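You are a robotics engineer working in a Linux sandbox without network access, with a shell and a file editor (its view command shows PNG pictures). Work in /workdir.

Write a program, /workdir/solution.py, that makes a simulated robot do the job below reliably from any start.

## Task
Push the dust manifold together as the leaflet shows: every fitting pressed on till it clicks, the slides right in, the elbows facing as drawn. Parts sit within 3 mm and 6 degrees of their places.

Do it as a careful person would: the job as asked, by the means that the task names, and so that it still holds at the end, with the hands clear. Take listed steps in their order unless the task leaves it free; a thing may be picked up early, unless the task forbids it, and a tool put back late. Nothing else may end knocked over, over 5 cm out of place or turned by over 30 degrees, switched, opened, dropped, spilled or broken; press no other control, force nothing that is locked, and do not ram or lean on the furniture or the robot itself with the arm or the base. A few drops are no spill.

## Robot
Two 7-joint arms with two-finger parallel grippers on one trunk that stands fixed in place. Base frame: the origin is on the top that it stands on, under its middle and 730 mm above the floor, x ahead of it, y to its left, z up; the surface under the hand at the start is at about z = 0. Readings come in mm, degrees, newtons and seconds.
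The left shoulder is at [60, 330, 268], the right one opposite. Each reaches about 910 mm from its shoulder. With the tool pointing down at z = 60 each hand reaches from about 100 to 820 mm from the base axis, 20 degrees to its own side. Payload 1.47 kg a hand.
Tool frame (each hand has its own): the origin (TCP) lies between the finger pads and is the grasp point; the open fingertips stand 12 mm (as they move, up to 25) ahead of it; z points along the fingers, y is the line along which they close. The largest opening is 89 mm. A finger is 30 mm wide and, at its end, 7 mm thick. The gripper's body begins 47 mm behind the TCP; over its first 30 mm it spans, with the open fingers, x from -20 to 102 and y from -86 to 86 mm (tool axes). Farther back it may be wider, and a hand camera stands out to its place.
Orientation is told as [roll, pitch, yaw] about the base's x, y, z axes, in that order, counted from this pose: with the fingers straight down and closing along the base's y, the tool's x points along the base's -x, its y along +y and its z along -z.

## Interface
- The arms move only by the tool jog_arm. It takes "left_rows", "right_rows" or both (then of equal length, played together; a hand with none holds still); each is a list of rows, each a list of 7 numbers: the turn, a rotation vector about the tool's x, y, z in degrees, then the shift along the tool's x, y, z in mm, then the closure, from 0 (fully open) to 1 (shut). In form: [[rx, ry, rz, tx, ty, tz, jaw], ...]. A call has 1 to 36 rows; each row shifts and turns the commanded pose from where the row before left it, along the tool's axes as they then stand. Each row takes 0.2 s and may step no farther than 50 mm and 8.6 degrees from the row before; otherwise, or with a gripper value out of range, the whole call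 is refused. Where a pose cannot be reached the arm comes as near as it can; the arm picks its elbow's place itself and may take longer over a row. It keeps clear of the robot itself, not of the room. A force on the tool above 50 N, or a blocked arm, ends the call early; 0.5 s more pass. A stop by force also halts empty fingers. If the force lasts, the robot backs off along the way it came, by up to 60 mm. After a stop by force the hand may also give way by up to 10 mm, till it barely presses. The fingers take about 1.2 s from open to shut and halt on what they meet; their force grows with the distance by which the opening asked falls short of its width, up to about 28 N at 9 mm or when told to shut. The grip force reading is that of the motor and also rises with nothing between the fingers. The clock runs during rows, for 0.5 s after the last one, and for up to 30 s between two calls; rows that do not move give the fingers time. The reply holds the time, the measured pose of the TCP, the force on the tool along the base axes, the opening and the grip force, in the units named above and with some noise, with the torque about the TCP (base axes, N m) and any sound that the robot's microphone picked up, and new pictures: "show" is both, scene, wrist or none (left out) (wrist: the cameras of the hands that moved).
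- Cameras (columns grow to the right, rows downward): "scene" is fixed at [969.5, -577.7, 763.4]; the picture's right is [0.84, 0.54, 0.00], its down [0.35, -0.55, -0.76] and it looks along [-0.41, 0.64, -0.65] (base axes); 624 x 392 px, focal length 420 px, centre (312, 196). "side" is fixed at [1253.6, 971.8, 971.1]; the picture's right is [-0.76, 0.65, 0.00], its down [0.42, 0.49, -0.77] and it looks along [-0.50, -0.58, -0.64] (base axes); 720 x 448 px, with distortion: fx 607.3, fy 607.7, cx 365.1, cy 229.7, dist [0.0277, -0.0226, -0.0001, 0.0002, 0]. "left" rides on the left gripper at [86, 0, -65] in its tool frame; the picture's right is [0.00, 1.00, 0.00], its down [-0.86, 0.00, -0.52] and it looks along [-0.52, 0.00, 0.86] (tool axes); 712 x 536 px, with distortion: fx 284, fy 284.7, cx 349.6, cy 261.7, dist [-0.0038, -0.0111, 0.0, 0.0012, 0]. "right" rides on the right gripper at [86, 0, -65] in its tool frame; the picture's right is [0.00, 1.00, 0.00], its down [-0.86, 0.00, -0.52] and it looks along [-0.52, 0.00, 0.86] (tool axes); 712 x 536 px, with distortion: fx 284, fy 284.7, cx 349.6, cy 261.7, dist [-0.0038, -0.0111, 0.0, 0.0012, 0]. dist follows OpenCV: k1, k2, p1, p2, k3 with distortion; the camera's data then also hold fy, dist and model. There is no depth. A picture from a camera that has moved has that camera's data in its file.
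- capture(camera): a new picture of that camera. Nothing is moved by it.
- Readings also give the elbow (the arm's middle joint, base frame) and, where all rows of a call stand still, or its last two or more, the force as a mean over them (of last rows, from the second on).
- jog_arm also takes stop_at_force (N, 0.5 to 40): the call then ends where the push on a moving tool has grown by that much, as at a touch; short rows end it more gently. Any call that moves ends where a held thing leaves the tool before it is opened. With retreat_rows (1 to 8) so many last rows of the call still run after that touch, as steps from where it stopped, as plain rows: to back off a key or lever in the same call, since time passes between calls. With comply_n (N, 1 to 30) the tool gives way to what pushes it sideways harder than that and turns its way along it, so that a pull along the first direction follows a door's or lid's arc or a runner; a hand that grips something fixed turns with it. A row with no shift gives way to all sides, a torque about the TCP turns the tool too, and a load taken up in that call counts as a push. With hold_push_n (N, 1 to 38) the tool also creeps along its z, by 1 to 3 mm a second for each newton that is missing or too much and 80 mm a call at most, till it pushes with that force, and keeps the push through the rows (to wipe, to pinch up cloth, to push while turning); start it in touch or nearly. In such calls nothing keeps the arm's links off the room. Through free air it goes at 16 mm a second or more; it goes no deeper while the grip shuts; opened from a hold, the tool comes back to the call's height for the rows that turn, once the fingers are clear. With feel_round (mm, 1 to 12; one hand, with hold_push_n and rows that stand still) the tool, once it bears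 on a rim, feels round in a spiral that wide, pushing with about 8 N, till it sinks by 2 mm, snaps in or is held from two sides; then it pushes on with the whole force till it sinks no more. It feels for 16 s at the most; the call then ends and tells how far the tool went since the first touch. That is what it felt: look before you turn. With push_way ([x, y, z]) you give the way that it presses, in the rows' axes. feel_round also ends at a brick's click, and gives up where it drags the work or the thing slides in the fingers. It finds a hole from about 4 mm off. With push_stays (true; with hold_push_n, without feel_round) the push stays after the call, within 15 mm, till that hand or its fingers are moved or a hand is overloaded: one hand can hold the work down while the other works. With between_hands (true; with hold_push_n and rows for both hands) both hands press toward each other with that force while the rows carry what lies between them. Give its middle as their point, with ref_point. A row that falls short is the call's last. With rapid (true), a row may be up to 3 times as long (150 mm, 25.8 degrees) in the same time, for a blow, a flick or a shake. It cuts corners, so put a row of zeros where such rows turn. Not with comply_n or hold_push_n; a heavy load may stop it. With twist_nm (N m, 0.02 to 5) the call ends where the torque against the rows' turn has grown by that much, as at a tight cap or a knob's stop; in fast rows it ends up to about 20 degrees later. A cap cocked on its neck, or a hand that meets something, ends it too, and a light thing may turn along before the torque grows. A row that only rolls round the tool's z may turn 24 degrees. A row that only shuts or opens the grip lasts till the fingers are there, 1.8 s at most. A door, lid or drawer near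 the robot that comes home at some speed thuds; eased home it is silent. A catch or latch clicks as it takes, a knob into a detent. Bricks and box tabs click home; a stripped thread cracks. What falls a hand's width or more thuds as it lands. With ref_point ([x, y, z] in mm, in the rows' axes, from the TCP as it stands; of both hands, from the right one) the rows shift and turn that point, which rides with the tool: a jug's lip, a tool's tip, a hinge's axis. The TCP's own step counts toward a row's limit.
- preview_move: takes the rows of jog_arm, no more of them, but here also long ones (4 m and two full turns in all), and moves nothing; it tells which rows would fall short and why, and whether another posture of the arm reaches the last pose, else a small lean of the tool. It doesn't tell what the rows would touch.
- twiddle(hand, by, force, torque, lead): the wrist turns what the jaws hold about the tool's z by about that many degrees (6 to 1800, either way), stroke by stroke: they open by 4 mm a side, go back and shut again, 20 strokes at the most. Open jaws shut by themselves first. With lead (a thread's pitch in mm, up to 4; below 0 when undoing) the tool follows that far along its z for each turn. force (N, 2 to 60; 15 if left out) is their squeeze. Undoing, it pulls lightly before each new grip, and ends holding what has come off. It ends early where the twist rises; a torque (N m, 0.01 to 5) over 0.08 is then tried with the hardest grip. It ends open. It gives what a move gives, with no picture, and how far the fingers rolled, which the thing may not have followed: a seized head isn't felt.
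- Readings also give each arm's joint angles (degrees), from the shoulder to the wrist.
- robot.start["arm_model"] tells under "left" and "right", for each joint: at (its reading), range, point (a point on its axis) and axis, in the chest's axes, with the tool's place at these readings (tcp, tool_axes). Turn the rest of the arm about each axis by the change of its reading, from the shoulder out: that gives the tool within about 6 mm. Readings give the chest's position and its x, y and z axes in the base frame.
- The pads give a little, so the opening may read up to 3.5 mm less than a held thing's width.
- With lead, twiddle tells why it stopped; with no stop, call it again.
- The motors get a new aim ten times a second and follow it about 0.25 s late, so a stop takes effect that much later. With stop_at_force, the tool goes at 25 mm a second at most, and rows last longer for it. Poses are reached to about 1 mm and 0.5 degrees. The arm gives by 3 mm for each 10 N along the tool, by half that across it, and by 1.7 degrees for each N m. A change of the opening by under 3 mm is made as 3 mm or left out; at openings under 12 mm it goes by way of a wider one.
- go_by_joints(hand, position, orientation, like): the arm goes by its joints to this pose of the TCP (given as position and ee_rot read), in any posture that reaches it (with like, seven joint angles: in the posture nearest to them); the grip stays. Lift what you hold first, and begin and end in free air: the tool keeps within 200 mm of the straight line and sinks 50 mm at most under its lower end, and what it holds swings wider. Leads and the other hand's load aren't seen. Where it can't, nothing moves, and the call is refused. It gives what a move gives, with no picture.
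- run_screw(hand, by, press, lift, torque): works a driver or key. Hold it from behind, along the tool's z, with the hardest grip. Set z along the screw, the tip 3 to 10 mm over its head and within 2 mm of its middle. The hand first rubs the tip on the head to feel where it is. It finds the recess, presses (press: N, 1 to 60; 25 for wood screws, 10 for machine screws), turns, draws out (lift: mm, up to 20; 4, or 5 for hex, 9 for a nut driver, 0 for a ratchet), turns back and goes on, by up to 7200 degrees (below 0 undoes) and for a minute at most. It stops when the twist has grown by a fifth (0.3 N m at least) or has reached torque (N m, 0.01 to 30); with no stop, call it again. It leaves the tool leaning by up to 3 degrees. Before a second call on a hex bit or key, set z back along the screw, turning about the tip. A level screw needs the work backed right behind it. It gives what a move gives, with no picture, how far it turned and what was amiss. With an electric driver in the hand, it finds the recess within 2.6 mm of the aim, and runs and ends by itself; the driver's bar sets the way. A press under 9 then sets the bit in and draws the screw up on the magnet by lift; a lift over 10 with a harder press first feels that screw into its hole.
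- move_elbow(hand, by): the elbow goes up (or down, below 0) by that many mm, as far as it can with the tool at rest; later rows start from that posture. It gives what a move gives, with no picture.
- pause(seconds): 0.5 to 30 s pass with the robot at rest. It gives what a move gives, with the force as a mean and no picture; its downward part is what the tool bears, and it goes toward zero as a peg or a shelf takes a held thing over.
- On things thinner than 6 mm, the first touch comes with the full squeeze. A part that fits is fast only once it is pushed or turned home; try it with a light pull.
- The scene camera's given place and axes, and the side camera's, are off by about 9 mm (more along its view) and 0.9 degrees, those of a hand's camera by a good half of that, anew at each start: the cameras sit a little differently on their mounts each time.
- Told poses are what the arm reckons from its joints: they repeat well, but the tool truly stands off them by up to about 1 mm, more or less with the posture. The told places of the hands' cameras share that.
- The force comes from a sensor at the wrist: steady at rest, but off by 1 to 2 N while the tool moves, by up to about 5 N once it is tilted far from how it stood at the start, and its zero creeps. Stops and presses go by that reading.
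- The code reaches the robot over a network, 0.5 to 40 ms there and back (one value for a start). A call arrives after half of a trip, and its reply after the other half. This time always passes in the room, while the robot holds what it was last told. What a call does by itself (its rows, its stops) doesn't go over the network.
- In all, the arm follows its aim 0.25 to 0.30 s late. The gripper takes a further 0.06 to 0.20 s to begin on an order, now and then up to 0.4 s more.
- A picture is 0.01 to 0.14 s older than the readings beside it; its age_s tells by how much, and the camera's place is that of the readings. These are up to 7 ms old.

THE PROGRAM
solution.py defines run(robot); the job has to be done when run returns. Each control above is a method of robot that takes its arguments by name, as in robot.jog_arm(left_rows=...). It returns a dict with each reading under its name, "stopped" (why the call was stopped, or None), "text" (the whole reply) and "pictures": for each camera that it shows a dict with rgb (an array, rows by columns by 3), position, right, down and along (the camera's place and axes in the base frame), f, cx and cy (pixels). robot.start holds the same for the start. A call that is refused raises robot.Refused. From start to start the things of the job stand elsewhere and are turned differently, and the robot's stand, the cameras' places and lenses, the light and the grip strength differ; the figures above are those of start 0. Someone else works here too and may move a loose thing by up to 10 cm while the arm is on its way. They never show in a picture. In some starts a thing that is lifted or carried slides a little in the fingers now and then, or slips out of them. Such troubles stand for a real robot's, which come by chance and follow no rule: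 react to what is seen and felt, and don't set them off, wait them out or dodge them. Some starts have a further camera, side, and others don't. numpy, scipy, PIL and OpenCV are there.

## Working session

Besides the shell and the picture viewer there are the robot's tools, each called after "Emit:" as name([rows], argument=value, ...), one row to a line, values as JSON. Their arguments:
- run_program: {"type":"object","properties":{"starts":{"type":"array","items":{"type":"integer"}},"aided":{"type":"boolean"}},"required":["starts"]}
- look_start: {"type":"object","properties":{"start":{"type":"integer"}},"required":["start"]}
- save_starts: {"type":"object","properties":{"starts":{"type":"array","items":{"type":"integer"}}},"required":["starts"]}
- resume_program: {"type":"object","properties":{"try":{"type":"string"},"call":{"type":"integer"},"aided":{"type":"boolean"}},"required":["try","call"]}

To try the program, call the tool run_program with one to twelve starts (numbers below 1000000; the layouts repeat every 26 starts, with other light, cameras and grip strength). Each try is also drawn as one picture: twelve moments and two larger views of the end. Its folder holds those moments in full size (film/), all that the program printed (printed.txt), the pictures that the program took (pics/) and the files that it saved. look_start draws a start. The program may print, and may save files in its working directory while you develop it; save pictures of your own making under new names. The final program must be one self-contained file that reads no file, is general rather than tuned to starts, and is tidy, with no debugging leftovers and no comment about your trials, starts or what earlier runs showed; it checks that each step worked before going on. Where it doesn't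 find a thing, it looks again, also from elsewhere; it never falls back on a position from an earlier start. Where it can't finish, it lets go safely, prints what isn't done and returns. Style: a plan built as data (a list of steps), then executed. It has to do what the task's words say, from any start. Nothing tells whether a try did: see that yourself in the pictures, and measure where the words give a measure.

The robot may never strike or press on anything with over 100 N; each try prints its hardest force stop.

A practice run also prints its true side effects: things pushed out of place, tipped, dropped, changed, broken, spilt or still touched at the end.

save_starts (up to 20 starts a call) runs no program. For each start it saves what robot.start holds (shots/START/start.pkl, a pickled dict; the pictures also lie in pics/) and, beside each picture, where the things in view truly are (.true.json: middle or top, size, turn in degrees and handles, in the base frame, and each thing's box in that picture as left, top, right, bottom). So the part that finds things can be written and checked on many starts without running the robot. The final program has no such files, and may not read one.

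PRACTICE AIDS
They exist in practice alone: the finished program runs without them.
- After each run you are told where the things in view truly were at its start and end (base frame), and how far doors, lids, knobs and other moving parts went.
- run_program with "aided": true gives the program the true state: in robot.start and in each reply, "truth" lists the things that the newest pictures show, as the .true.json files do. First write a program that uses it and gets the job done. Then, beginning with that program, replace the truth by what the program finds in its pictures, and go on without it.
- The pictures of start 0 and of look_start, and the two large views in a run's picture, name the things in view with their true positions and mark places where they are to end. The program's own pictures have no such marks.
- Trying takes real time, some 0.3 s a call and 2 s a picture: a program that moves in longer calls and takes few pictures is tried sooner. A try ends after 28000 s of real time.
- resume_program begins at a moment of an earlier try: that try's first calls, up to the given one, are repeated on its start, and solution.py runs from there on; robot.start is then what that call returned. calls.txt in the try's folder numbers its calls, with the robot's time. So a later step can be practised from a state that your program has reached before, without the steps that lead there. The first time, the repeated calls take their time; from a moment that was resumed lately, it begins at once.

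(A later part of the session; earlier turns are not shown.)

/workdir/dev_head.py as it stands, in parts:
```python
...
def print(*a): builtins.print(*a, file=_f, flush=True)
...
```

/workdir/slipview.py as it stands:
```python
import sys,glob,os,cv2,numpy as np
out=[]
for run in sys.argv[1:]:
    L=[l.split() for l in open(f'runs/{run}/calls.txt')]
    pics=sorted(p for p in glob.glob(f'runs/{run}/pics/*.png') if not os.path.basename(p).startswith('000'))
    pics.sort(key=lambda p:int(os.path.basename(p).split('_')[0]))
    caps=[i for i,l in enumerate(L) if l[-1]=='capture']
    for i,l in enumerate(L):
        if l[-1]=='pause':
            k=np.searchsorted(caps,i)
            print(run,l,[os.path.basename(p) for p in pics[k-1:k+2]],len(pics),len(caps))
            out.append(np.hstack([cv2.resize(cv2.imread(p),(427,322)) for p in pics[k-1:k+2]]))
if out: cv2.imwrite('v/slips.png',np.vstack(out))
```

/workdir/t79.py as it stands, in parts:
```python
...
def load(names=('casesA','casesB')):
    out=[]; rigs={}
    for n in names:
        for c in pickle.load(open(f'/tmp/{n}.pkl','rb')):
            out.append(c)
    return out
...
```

```bash
cd /workdir; grep -c pause runs/046*/calls.txt; rm -f v/slips.png; python slipview.py 046_start253 046_start254 046_start259 046_start258; python - <<'E'
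import cv2,numpy as np
ims=[cv2.imread(f'/workdir/runs/046_start{s}/film.png')[600:,:640] for s in (253,254,259,258)]
cv2.imwrite('/workdir/v/ends.png',np.vstack([np.hstack(ims[:2]),np.hstack(ims[2:])]))
E
cmp solution.py runs/046_start258/solution.py && echo same
```

```text
runs/046_start253/calls.txt:0
runs/046_start254/calls.txt:0
runs/046_start258/calls.txt:0
runs/046_start259/calls.txt:0
same
```

View /workdir/v/ends.png

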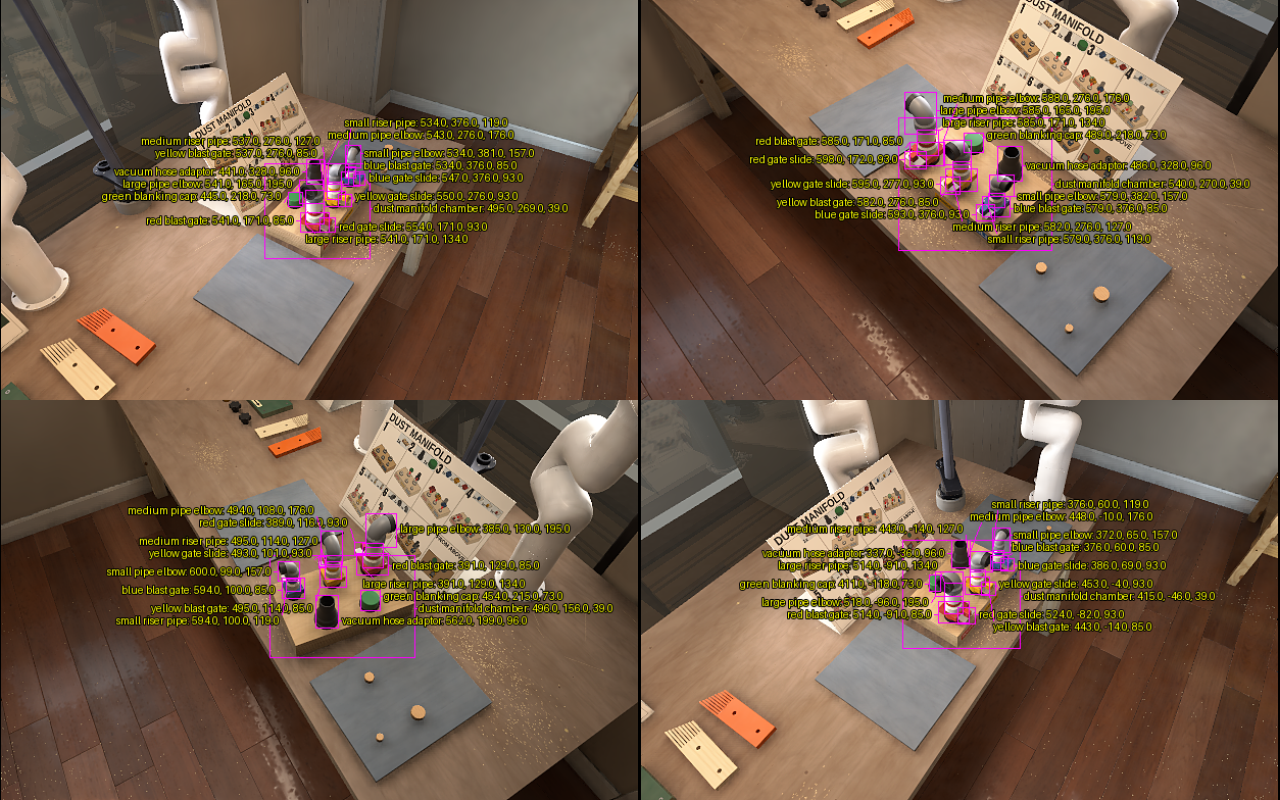

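Emit:
run_program(starts=[240,256,255,242])

```text
start 240: the program ran to its end; ended at 1441 s after 950 calls; force stops 0; side effects: none; picture: runs/047_start240/film.png
truly, at the start (base frame, mm): dust manifold chamber middle [438.0, 20.0, 39.0], turned 175.0 degrees; red gate slide middle [536.0, -234.0, 20.0], turned 98.0 degrees; yellow gate slide middle [517.0, -429.0, 20.0], turned 125.0 degrees; blue gate slide middle [617.0, -316.0, 17.0], turned -79.0 degrees; red blast gate middle [327.0, -425.0, 31.0], turned 172.0 degrees; large riser pipe middle [332.0, 380.0, 29.0], turned 18.0 degrees; large pipe elbow middle [522.0, 442.0, 20.0], turned 162.0 degrees; yellow blast gate middle [401.0, -247.0, 31.0], turned 100.0 degrees; medium riser pipe middle [448.0, 214.0, 27.0], turned -71.0 degrees; medium pipe elbow middle [506.0, 312.0, 26.0], turned 133.0 degrees; blue blast gate middle [431.0, -446.0, 31.0], turned -73.0 degrees; small riser pipe middle [384.0, 346.0, 24.0], turned -166.0 degrees; small pipe elbow middle [577.0, 386.0, 23.0], turned 147.0 degrees; green blanking cap middle [314.0, -314.0, 19.0], turned 159.0 degrees; vacuum hose adaptor middle [540.0, -297.0, 31.0], turned 8.0 degrees; manifold leaflet middle [159.0, -7.0, 133.0], turned 90.0 degrees
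truly, at the end (base frame, mm): dust manifold chamber middle [438.0, 19.0, 39.0], turned 175.0 degrees; red gate slide middle [543.0, 65.0, 93.0], turned 175.0 degrees; yellow gate slide middle [438.0, 74.0, 93.0], turned 175.0 degrees; blue gate slide middle [339.0, 84.0, 93.0], turned 175.0 degrees; red blast gate middle [542.0, 51.0, 85.0], turned 175.0 degrees; large riser pipe middle [542.0, 51.0, 134.0], turned -126.0 degrees; large pipe elbow middle [548.0, 51.0, 195.0], turned 174.0 degrees; yellow blast gate middle [437.0, 61.0, 85.0], turned 175.0 degrees; medium riser pipe middle [437.0, 61.0, 127.0], turned 101.0 degrees; medium pipe elbow middle [438.0, 67.0, 176.0], turned 173.0 degrees; blue blast gate middle [338.0, 71.0, 85.0], turned 175.0 degrees; small riser pipe middle [338.0, 71.0, 119.0], turned -159.0 degrees; small pipe elbow middle [332.0, 71.0, 157.0], turned 174.0 degrees; green blanking cap middle [483.0, -38.0, 73.0], turned -19.0 degrees; vacuum hose adaptor middle [374.0, -27.0, 96.0], turned -125.0 degrees
The manifold is complete.

start 256: the program ran to its end; ended at 1485 s after 970 calls; force stops 0; side effects: none; picture: runs/047_start256/film.png
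truly, at the start (base frame, mm): dust manifold chamber middle [427.0, -20.0, 39.0], turned 96.0 degrees; red gate slide middle [605.0, -295.0, 20.0], turned -122.0 degrees; yellow gate slide middle [612.0, -393.0, 17.0], turned -1.0 degrees; blue gate slide middle [539.0, -378.0, 20.0], turned 88.0 degrees; red blast gate middle [443.0, -344.0, 31.0], turned -75.0 degrees; large riser pipe middle [345.0, 221.0, 31.0], turned 107.0 degrees; large pipe elbow middle [450.0, 339.0, 41.0], turned 90.0 degrees; yellow blast gate middle [316.0, -312.0, 31.0], turned 172.0 degrees; medium riser pipe middle [466.0, 420.0, 23.0], turned 23.0 degrees; medium pipe elbow middle [523.0, 202.0, 27.0], turned 79.0 degrees; blue blast gate middle [418.0, -449.0, 31.0], turned 13.0 degrees; small riser pipe middle [532.0, 327.0, 24.0], turned 11.0 degrees; small pipe elbow middle [545.0, 426.0, 14.0], turned 67.0 degrees; green blanking cap middle [503.0, -446.0, 19.0], turned 70.0 degrees; vacuum hose adaptor middle [345.0, -450.0, 31.0], turned 177.0 degrees; pipe fitting board middle [450.0, 285.0, 11.0], turned 90.0 degrees
truly, at the end (base frame, mm): dust manifold chamber middle [426.0, -20.0, 39.0], turned 96.0 degrees; red gate slide middle [491.0, -115.0, 93.0], turned 96.0 degrees; yellow gate slide middle [481.0, -10.0, 93.0], turned 96.0 degrees; blue gate slide middle [471.0, 89.0, 93.0], turned 97.0 degrees; red blast gate middle [478.0, -116.0, 85.0], turned 96.0 degrees; large riser pipe middle [478.0, -116.0, 134.0], turned -177.0 degrees; large pipe elbow middle [479.0, -122.0, 195.0], turned 95.0 degrees; yellow blast gate middle [468.0, -11.0, 85.0], turned 96.0 degrees; medium riser pipe middle [468.0, -11.0, 127.0], turned 94.0 degrees; medium pipe elbow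 middle [473.0, -11.0, 176.0], turned 96.0 degrees; blue blast gate middle [458.0, 88.0, 85.0], turned 96.0 degrees; small riser pipe middle [458.0, 88.0, 119.0], turned 51.0 degrees; small pipe elbow middle [457.0, 94.0, 157.0], turned 95.0 degrees; green blanking cap middle [380.0, -75.0, 73.0], turned 60.0 degrees; vacuum hose adaptor middle [369.0, 34.0, 96.0], turned -24.0 degrees
The manifold is complete.

start 255: the program ran to its end; ended at 3297 s after 1517 calls; force stops 0; side effects: dust elbow blue on the floor; picture: runs/047_start255/film.png
truly, at the start (base frame, mm): dust manifold chamber middle [503.0, 277.0, 39.0], turned 92.0 degrees; red gate slide middle [659.0, 79.0, 20.0], turned 33.0 degrees; yellow gate slide middle [564.0, -170.0, 17.0], turned 160.0 degrees; blue gate slide middle [650.0, -7.0, 20.0], turned 74.0 degrees; red blast gate middle [545.0, -25.0, 31.0], turned 90.0 degrees; large riser pipe middle [567.0, 528.0, 31.0], turned 10.0 degrees; large pipe elbow middle [475.0, 692.0, 29.0], turned -117.0 degrees; yellow blast gate middle [545.0, 60.0, 31.0], turned 90.0 degrees; medium riser pipe middle [390.0, 545.0, 23.0], turned 109.0 degrees; medium pipe elbow middle [638.0, 554.0, 26.0], turned -68.0 degrees; blue blast gate middle [367.0, -180.0, 21.0], turned 131.0 degrees; small riser pipe middle [584.0, 829.0, 15.0], turned 64.0 degrees; small pipe elbow middle [690.0, 701.0, 23.0], turned -120.0 degrees; green blanking cap middle [445.0, 35.0, 19.0], turned 90.0 degrees; vacuum hose adaptor middle [456.0, -41.0, 31.0], turned 163.0 degrees; manifold leaflet middle [252.0, 243.0, 133.0], turned 95.0 degrees
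truly, at the end (base frame, mm): dust manifold chamber middle [503.0, 278.0, 39.0], turned 92.0 degrees; red gate slide middle [561.0, 180.0, 93.0], turned 91.0 degrees; yellow gate slide middle [558.0, 284.0, 93.0], turned 92.0 degrees; blue gate slide middle [555.0, 384.0, 93.0], turned 92.0 degrees; red blast gate middle [548.0, 179.0, 85.0], turned 91.0 degrees; large riser pipe middle [548.0, 179.0, 134.0], turned 154.0 degrees; large pipe elbow middle [548.0, 173.0, 195.0], turned 92.0 degrees; yellow blast gate middle [545.0, 284.0, 85.0], turned 91.0 degrees; medium riser pipe middle [545.0, 284.0, 127.0], turned 71.0 degrees; medium pipe elbow middle [550.0, 284.0, 176.0], turned 92.0 degrees; blue blast gate middle [541.0, 384.0, 85.0], turned 92.0 degrees; small riser pipe middle [541.0, 384.0, 119.0], turned -14.0 degrees; small pipe elbow middle [426.0, 684.0, -710.0], turned -107.0 degrees; green blanking cap middle [452.0, 226.0, 73.0], turned 55.0 degrees; vacuum hose adaptor middle [449.0, 337.0, 97.0], turned 92.0 degrees
Not done: fit small elbow: the hands find no way to take the small elbow to its seat

start 242: the program ran to its end; ended at 1481 s after 997 calls; force stops 0; side effects: none; picture: runs/047_start242/film.png
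truly, at the start (base frame, mm): dust manifold chamber middle [442.0, -23.0, 39.0], turned 85.0 degrees; red gate slide middle [609.0, -215.0, 19.0], turned 61.0 degrees; yellow gate slide middle [573.0, -385.0, 20.0], turned -97.0 degrees; blue gate slide middle [542.0, -325.0, 20.0], turned 90.0 degrees; red blast gate middle [476.0, -440.0, 31.0], turned -106.0 degrees; large riser pipe middle [540.0, 319.0, 31.0], turned 82.0 degrees; large pipe elbow middle [444.0, 264.0, 29.0], turned 41.0 degrees; yellow blast gate middle [465.0, -245.0, 31.0], turned -9.0 degrees; medium riser pipe middle [326.0, 252.0, 27.0], turned -120.0 degrees; medium pipe elbow middle [481.0, 204.0, 26.0], turned 47.0 degrees; blue blast gate middle [367.0, -310.0, 31.0], turned -81.0 degrees; small riser pipe middle [333.0, 423.0, 22.0], turned 149.0 degrees; small pipe elbow middle [599.0, 268.0, 22.0], turned -101.0 degrees; green blanking cap middle [372.0, -237.0, 19.0], turned 166.0 degrees; vacuum hose adaptor middle [346.0, -412.0, 31.0], turned 95.0 degrees; pipe fitting board middle [448.0, 299.0, 11.0], turned 90.0 degrees
truly, at the end (base frame, mm): dust manifold chamber middle [442.0, -23.0, 39.0], turned 85.0 degrees; red gate slide middle [488.0, -128.0, 93.0], turned 85.0 degrees; yellow gate slide middle [498.0, -23.0, 93.0], turned 85.0 degrees; blue gate slide middle [507.0, 76.0, 93.0], turned 84.0 degrees; red blast gate middle [475.0, -126.0, 85.0], turned 85.0 degrees; large riser pipe middle [475.0, -126.0, 134.0], turned -96.0 degrees; large pipe elbow middle [474.0, -132.0, 195.0], turned 85.0 degrees; yellow blast gate middle [485.0, -22.0, 85.0], turned 85.0 degrees; medium riser pipe middle [485.0, -22.0, 127.0], turned -46.0 degrees; medium pipe elbow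 middle [490.0, -22.0, 176.0], turned 85.0 degrees; blue blast gate middle [494.0, 78.0, 85.0], turned 84.0 degrees; small riser pipe middle [494.0, 78.0, 119.0], turned -156.0 degrees; small pipe elbow middle [494.0, 84.0, 157.0], turned 84.0 degrees; green blanking cap middle [386.0, -68.0, 73.0], turned 65.0 degrees; vacuum hose adaptor middle [396.0, 42.0, 96.0], turned -66.0 degrees
The manifold is complete.
```

```bash
cd /workdir; grep -n pause runs/047*/calls.txt; rm -f v/slips.png; python slipview.py 047_start255 047_start240 047_start256 047_start242
```

```text
runs/047_start255/calls.txt:753:753 1112.5 s pause
047_start255 ['753', '1112.5', 's', 'pause'] ['803_left.png', '820_right.png', '822_right.png'] 415 415
```

View /workdir/runs/047_start255/film.png

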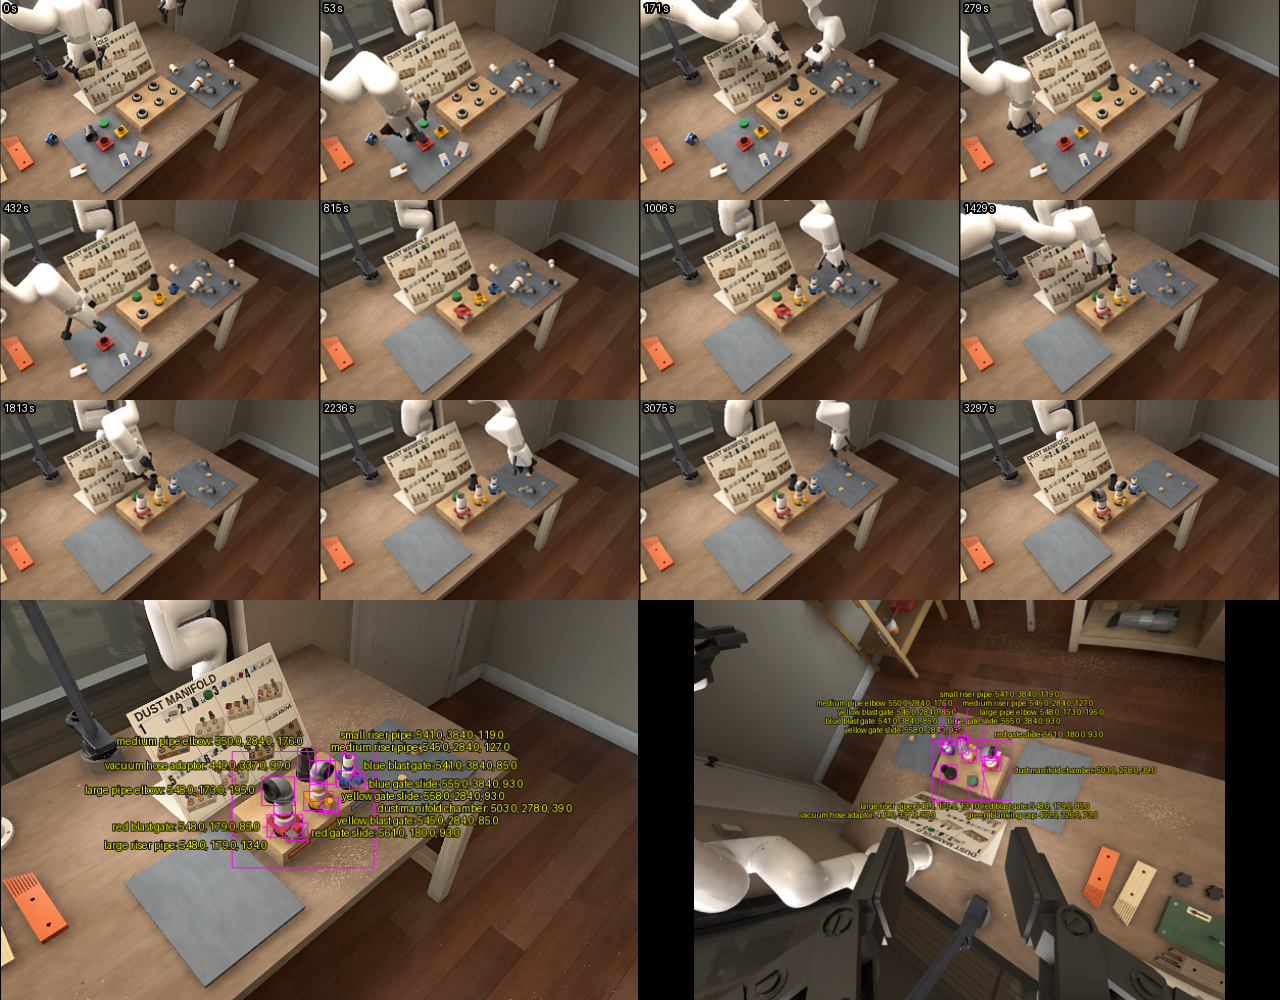

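```bash
cd /workdir && sed -n 735,765p runs/047_start255/calls.txt | tr '\n' ';'; echo; python - <<'E'
import glob,os,cv2,numpy as np,json
pics=sorted(glob.glob('/workdir/runs/047_start255/pics/*.png'),key=lambda p:int(os.path.basename(p).split('_')[0]))
sel=[p for p in pics if 785<=int(os.path.basename(p).split('_')[0])<=840][:9]
ims=[]
for p in sel:
    j=json.load(open(p[:-4]+'.json')); print(os.path.basename(p),np.round(j['position']),np.round(j['along'],2))
    im=cv2.resize(cv2.imread(p),(474,357)); cv2.putText(im,os.path.basename(p),(5,20),0,.6,(0,255,255),2); ims.append(im)
while len(ims)<9: ims.append(ims[0]*0)
cv2.imwrite('/workdir/v/slips.png',np.vstack([np.hstack(ims[i:i+3]) for i in (0,3,6)]))
E
```

```text
735 1075.3 s go_by_joints;736 1077.3 s go_by_joints;737 1078.2 s go_by_joints;738 1078.3 s capture;739 1081.4 s go_by_joints;740 1081.5 s capture;741 1093.9 s jog_arm;742 1095.9 s go_by_joints;743 1096.0 s capture;744 1098.0 s jog_arm;745 1100.0 s jog_arm;746 1101.6 s jog_arm;747 1103.0 s jog_arm;748 1104.4 s jog_arm;749 1105.6 s jog_arm;750 1108.2 s jog_arm;751 1108.2 s capture;752 1110.5 s go_by_joints;753 1112.5 s pause;754 1113.7 s go_by_joints;755 1114.9 s go_by_joints;756 1116.1 s go_by_joints;757 1117.5 s go_by_joints;758 1118.7 s go_by_joints;759 1120.0 s go_by_joints;760 1121.3 s go_by_joints;761 1122.5 s go_by_joints;762 1123.9 s go_by_joints;763 1125.5 s go_by_joints;764 1127.1 s go_by_joints;765 1130.4 s go_by_joints;
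790_left.png [591. 748. 182.] [ 0.53 -0.5  -0.69]
792_left.png [684. 588. 181.] [-0.13  0.74 -0.66]
795_left.png [704. 660. 195.] [ 0.07  0.21 -0.98]
803_left.png [741. 659. 212.] [ 0.06  0.2  -0.98]
820_right.png [445.  19. 180.] [ 0.74 -0.27 -0.62]
822_right.png [ 542. -137.  181.] [-0.01  0.78 -0.63]
824_right.png [644.  34. 180.] [-0.7  -0.34 -0.63]
828_left.png [378. 679. 185.] [ 0.77  0.13 -0.62]
830_left.png [500. 590. 185.] [-0.17  0.76 -0.63]
```

View /workdir/v/slips.png

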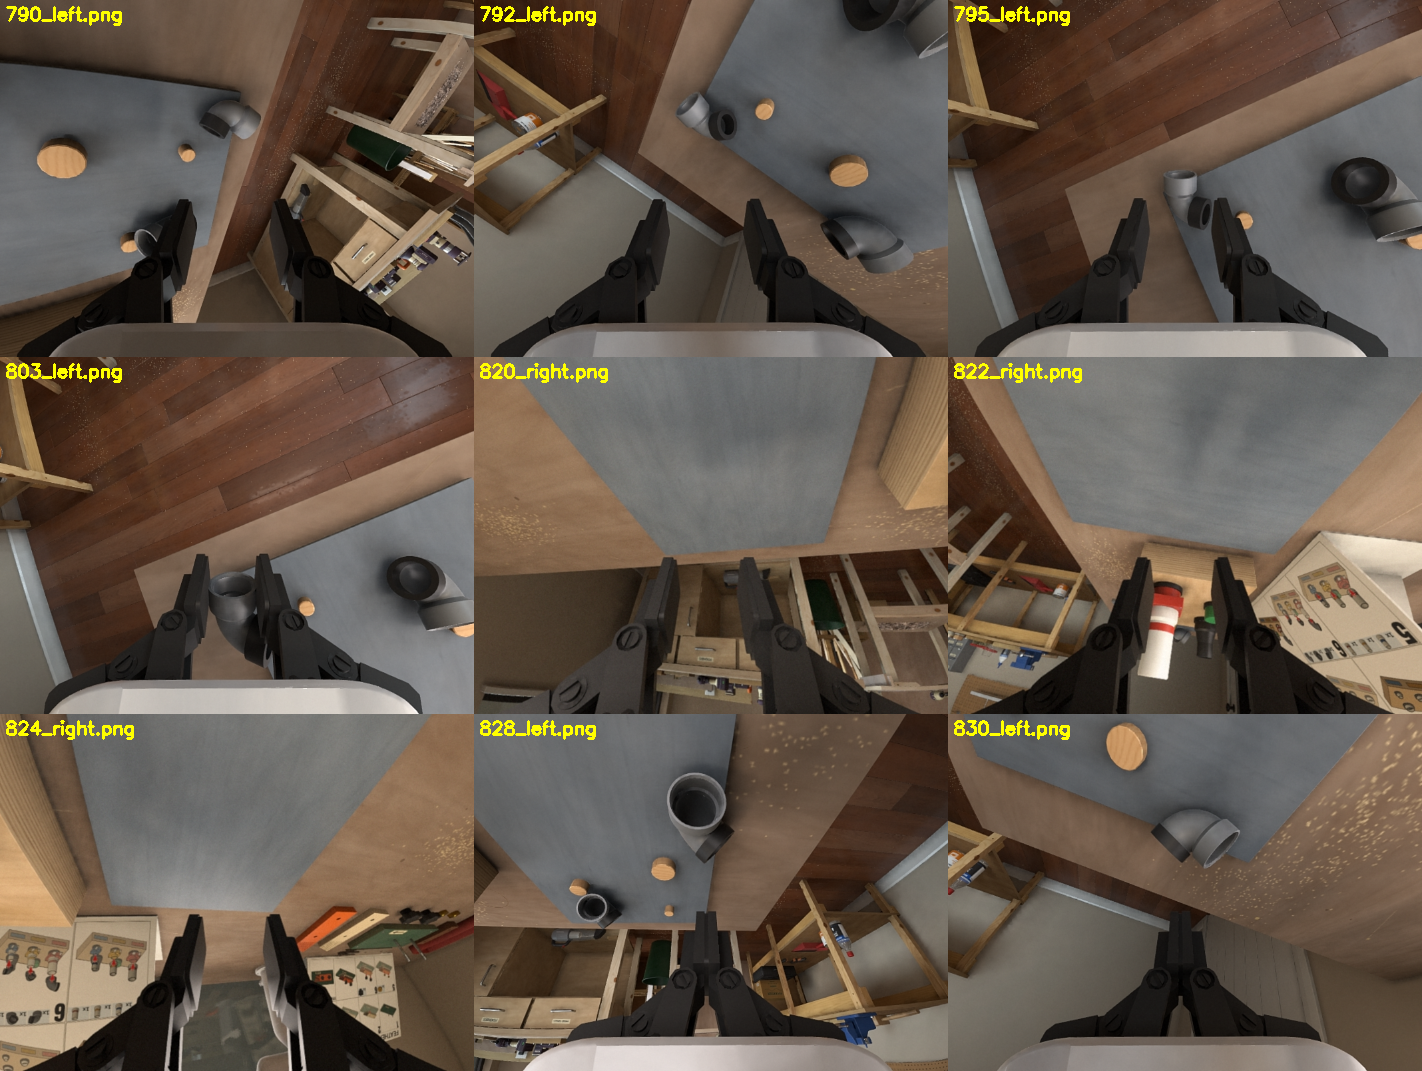

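```bash
cd /workdir && cmp solution.py runs/047_start242/solution.py && cmp solution.py /tmp/solution_final_1.py && echo "solution.py is the tested clean build"
```

```text
solution.py is the tested clean build
```

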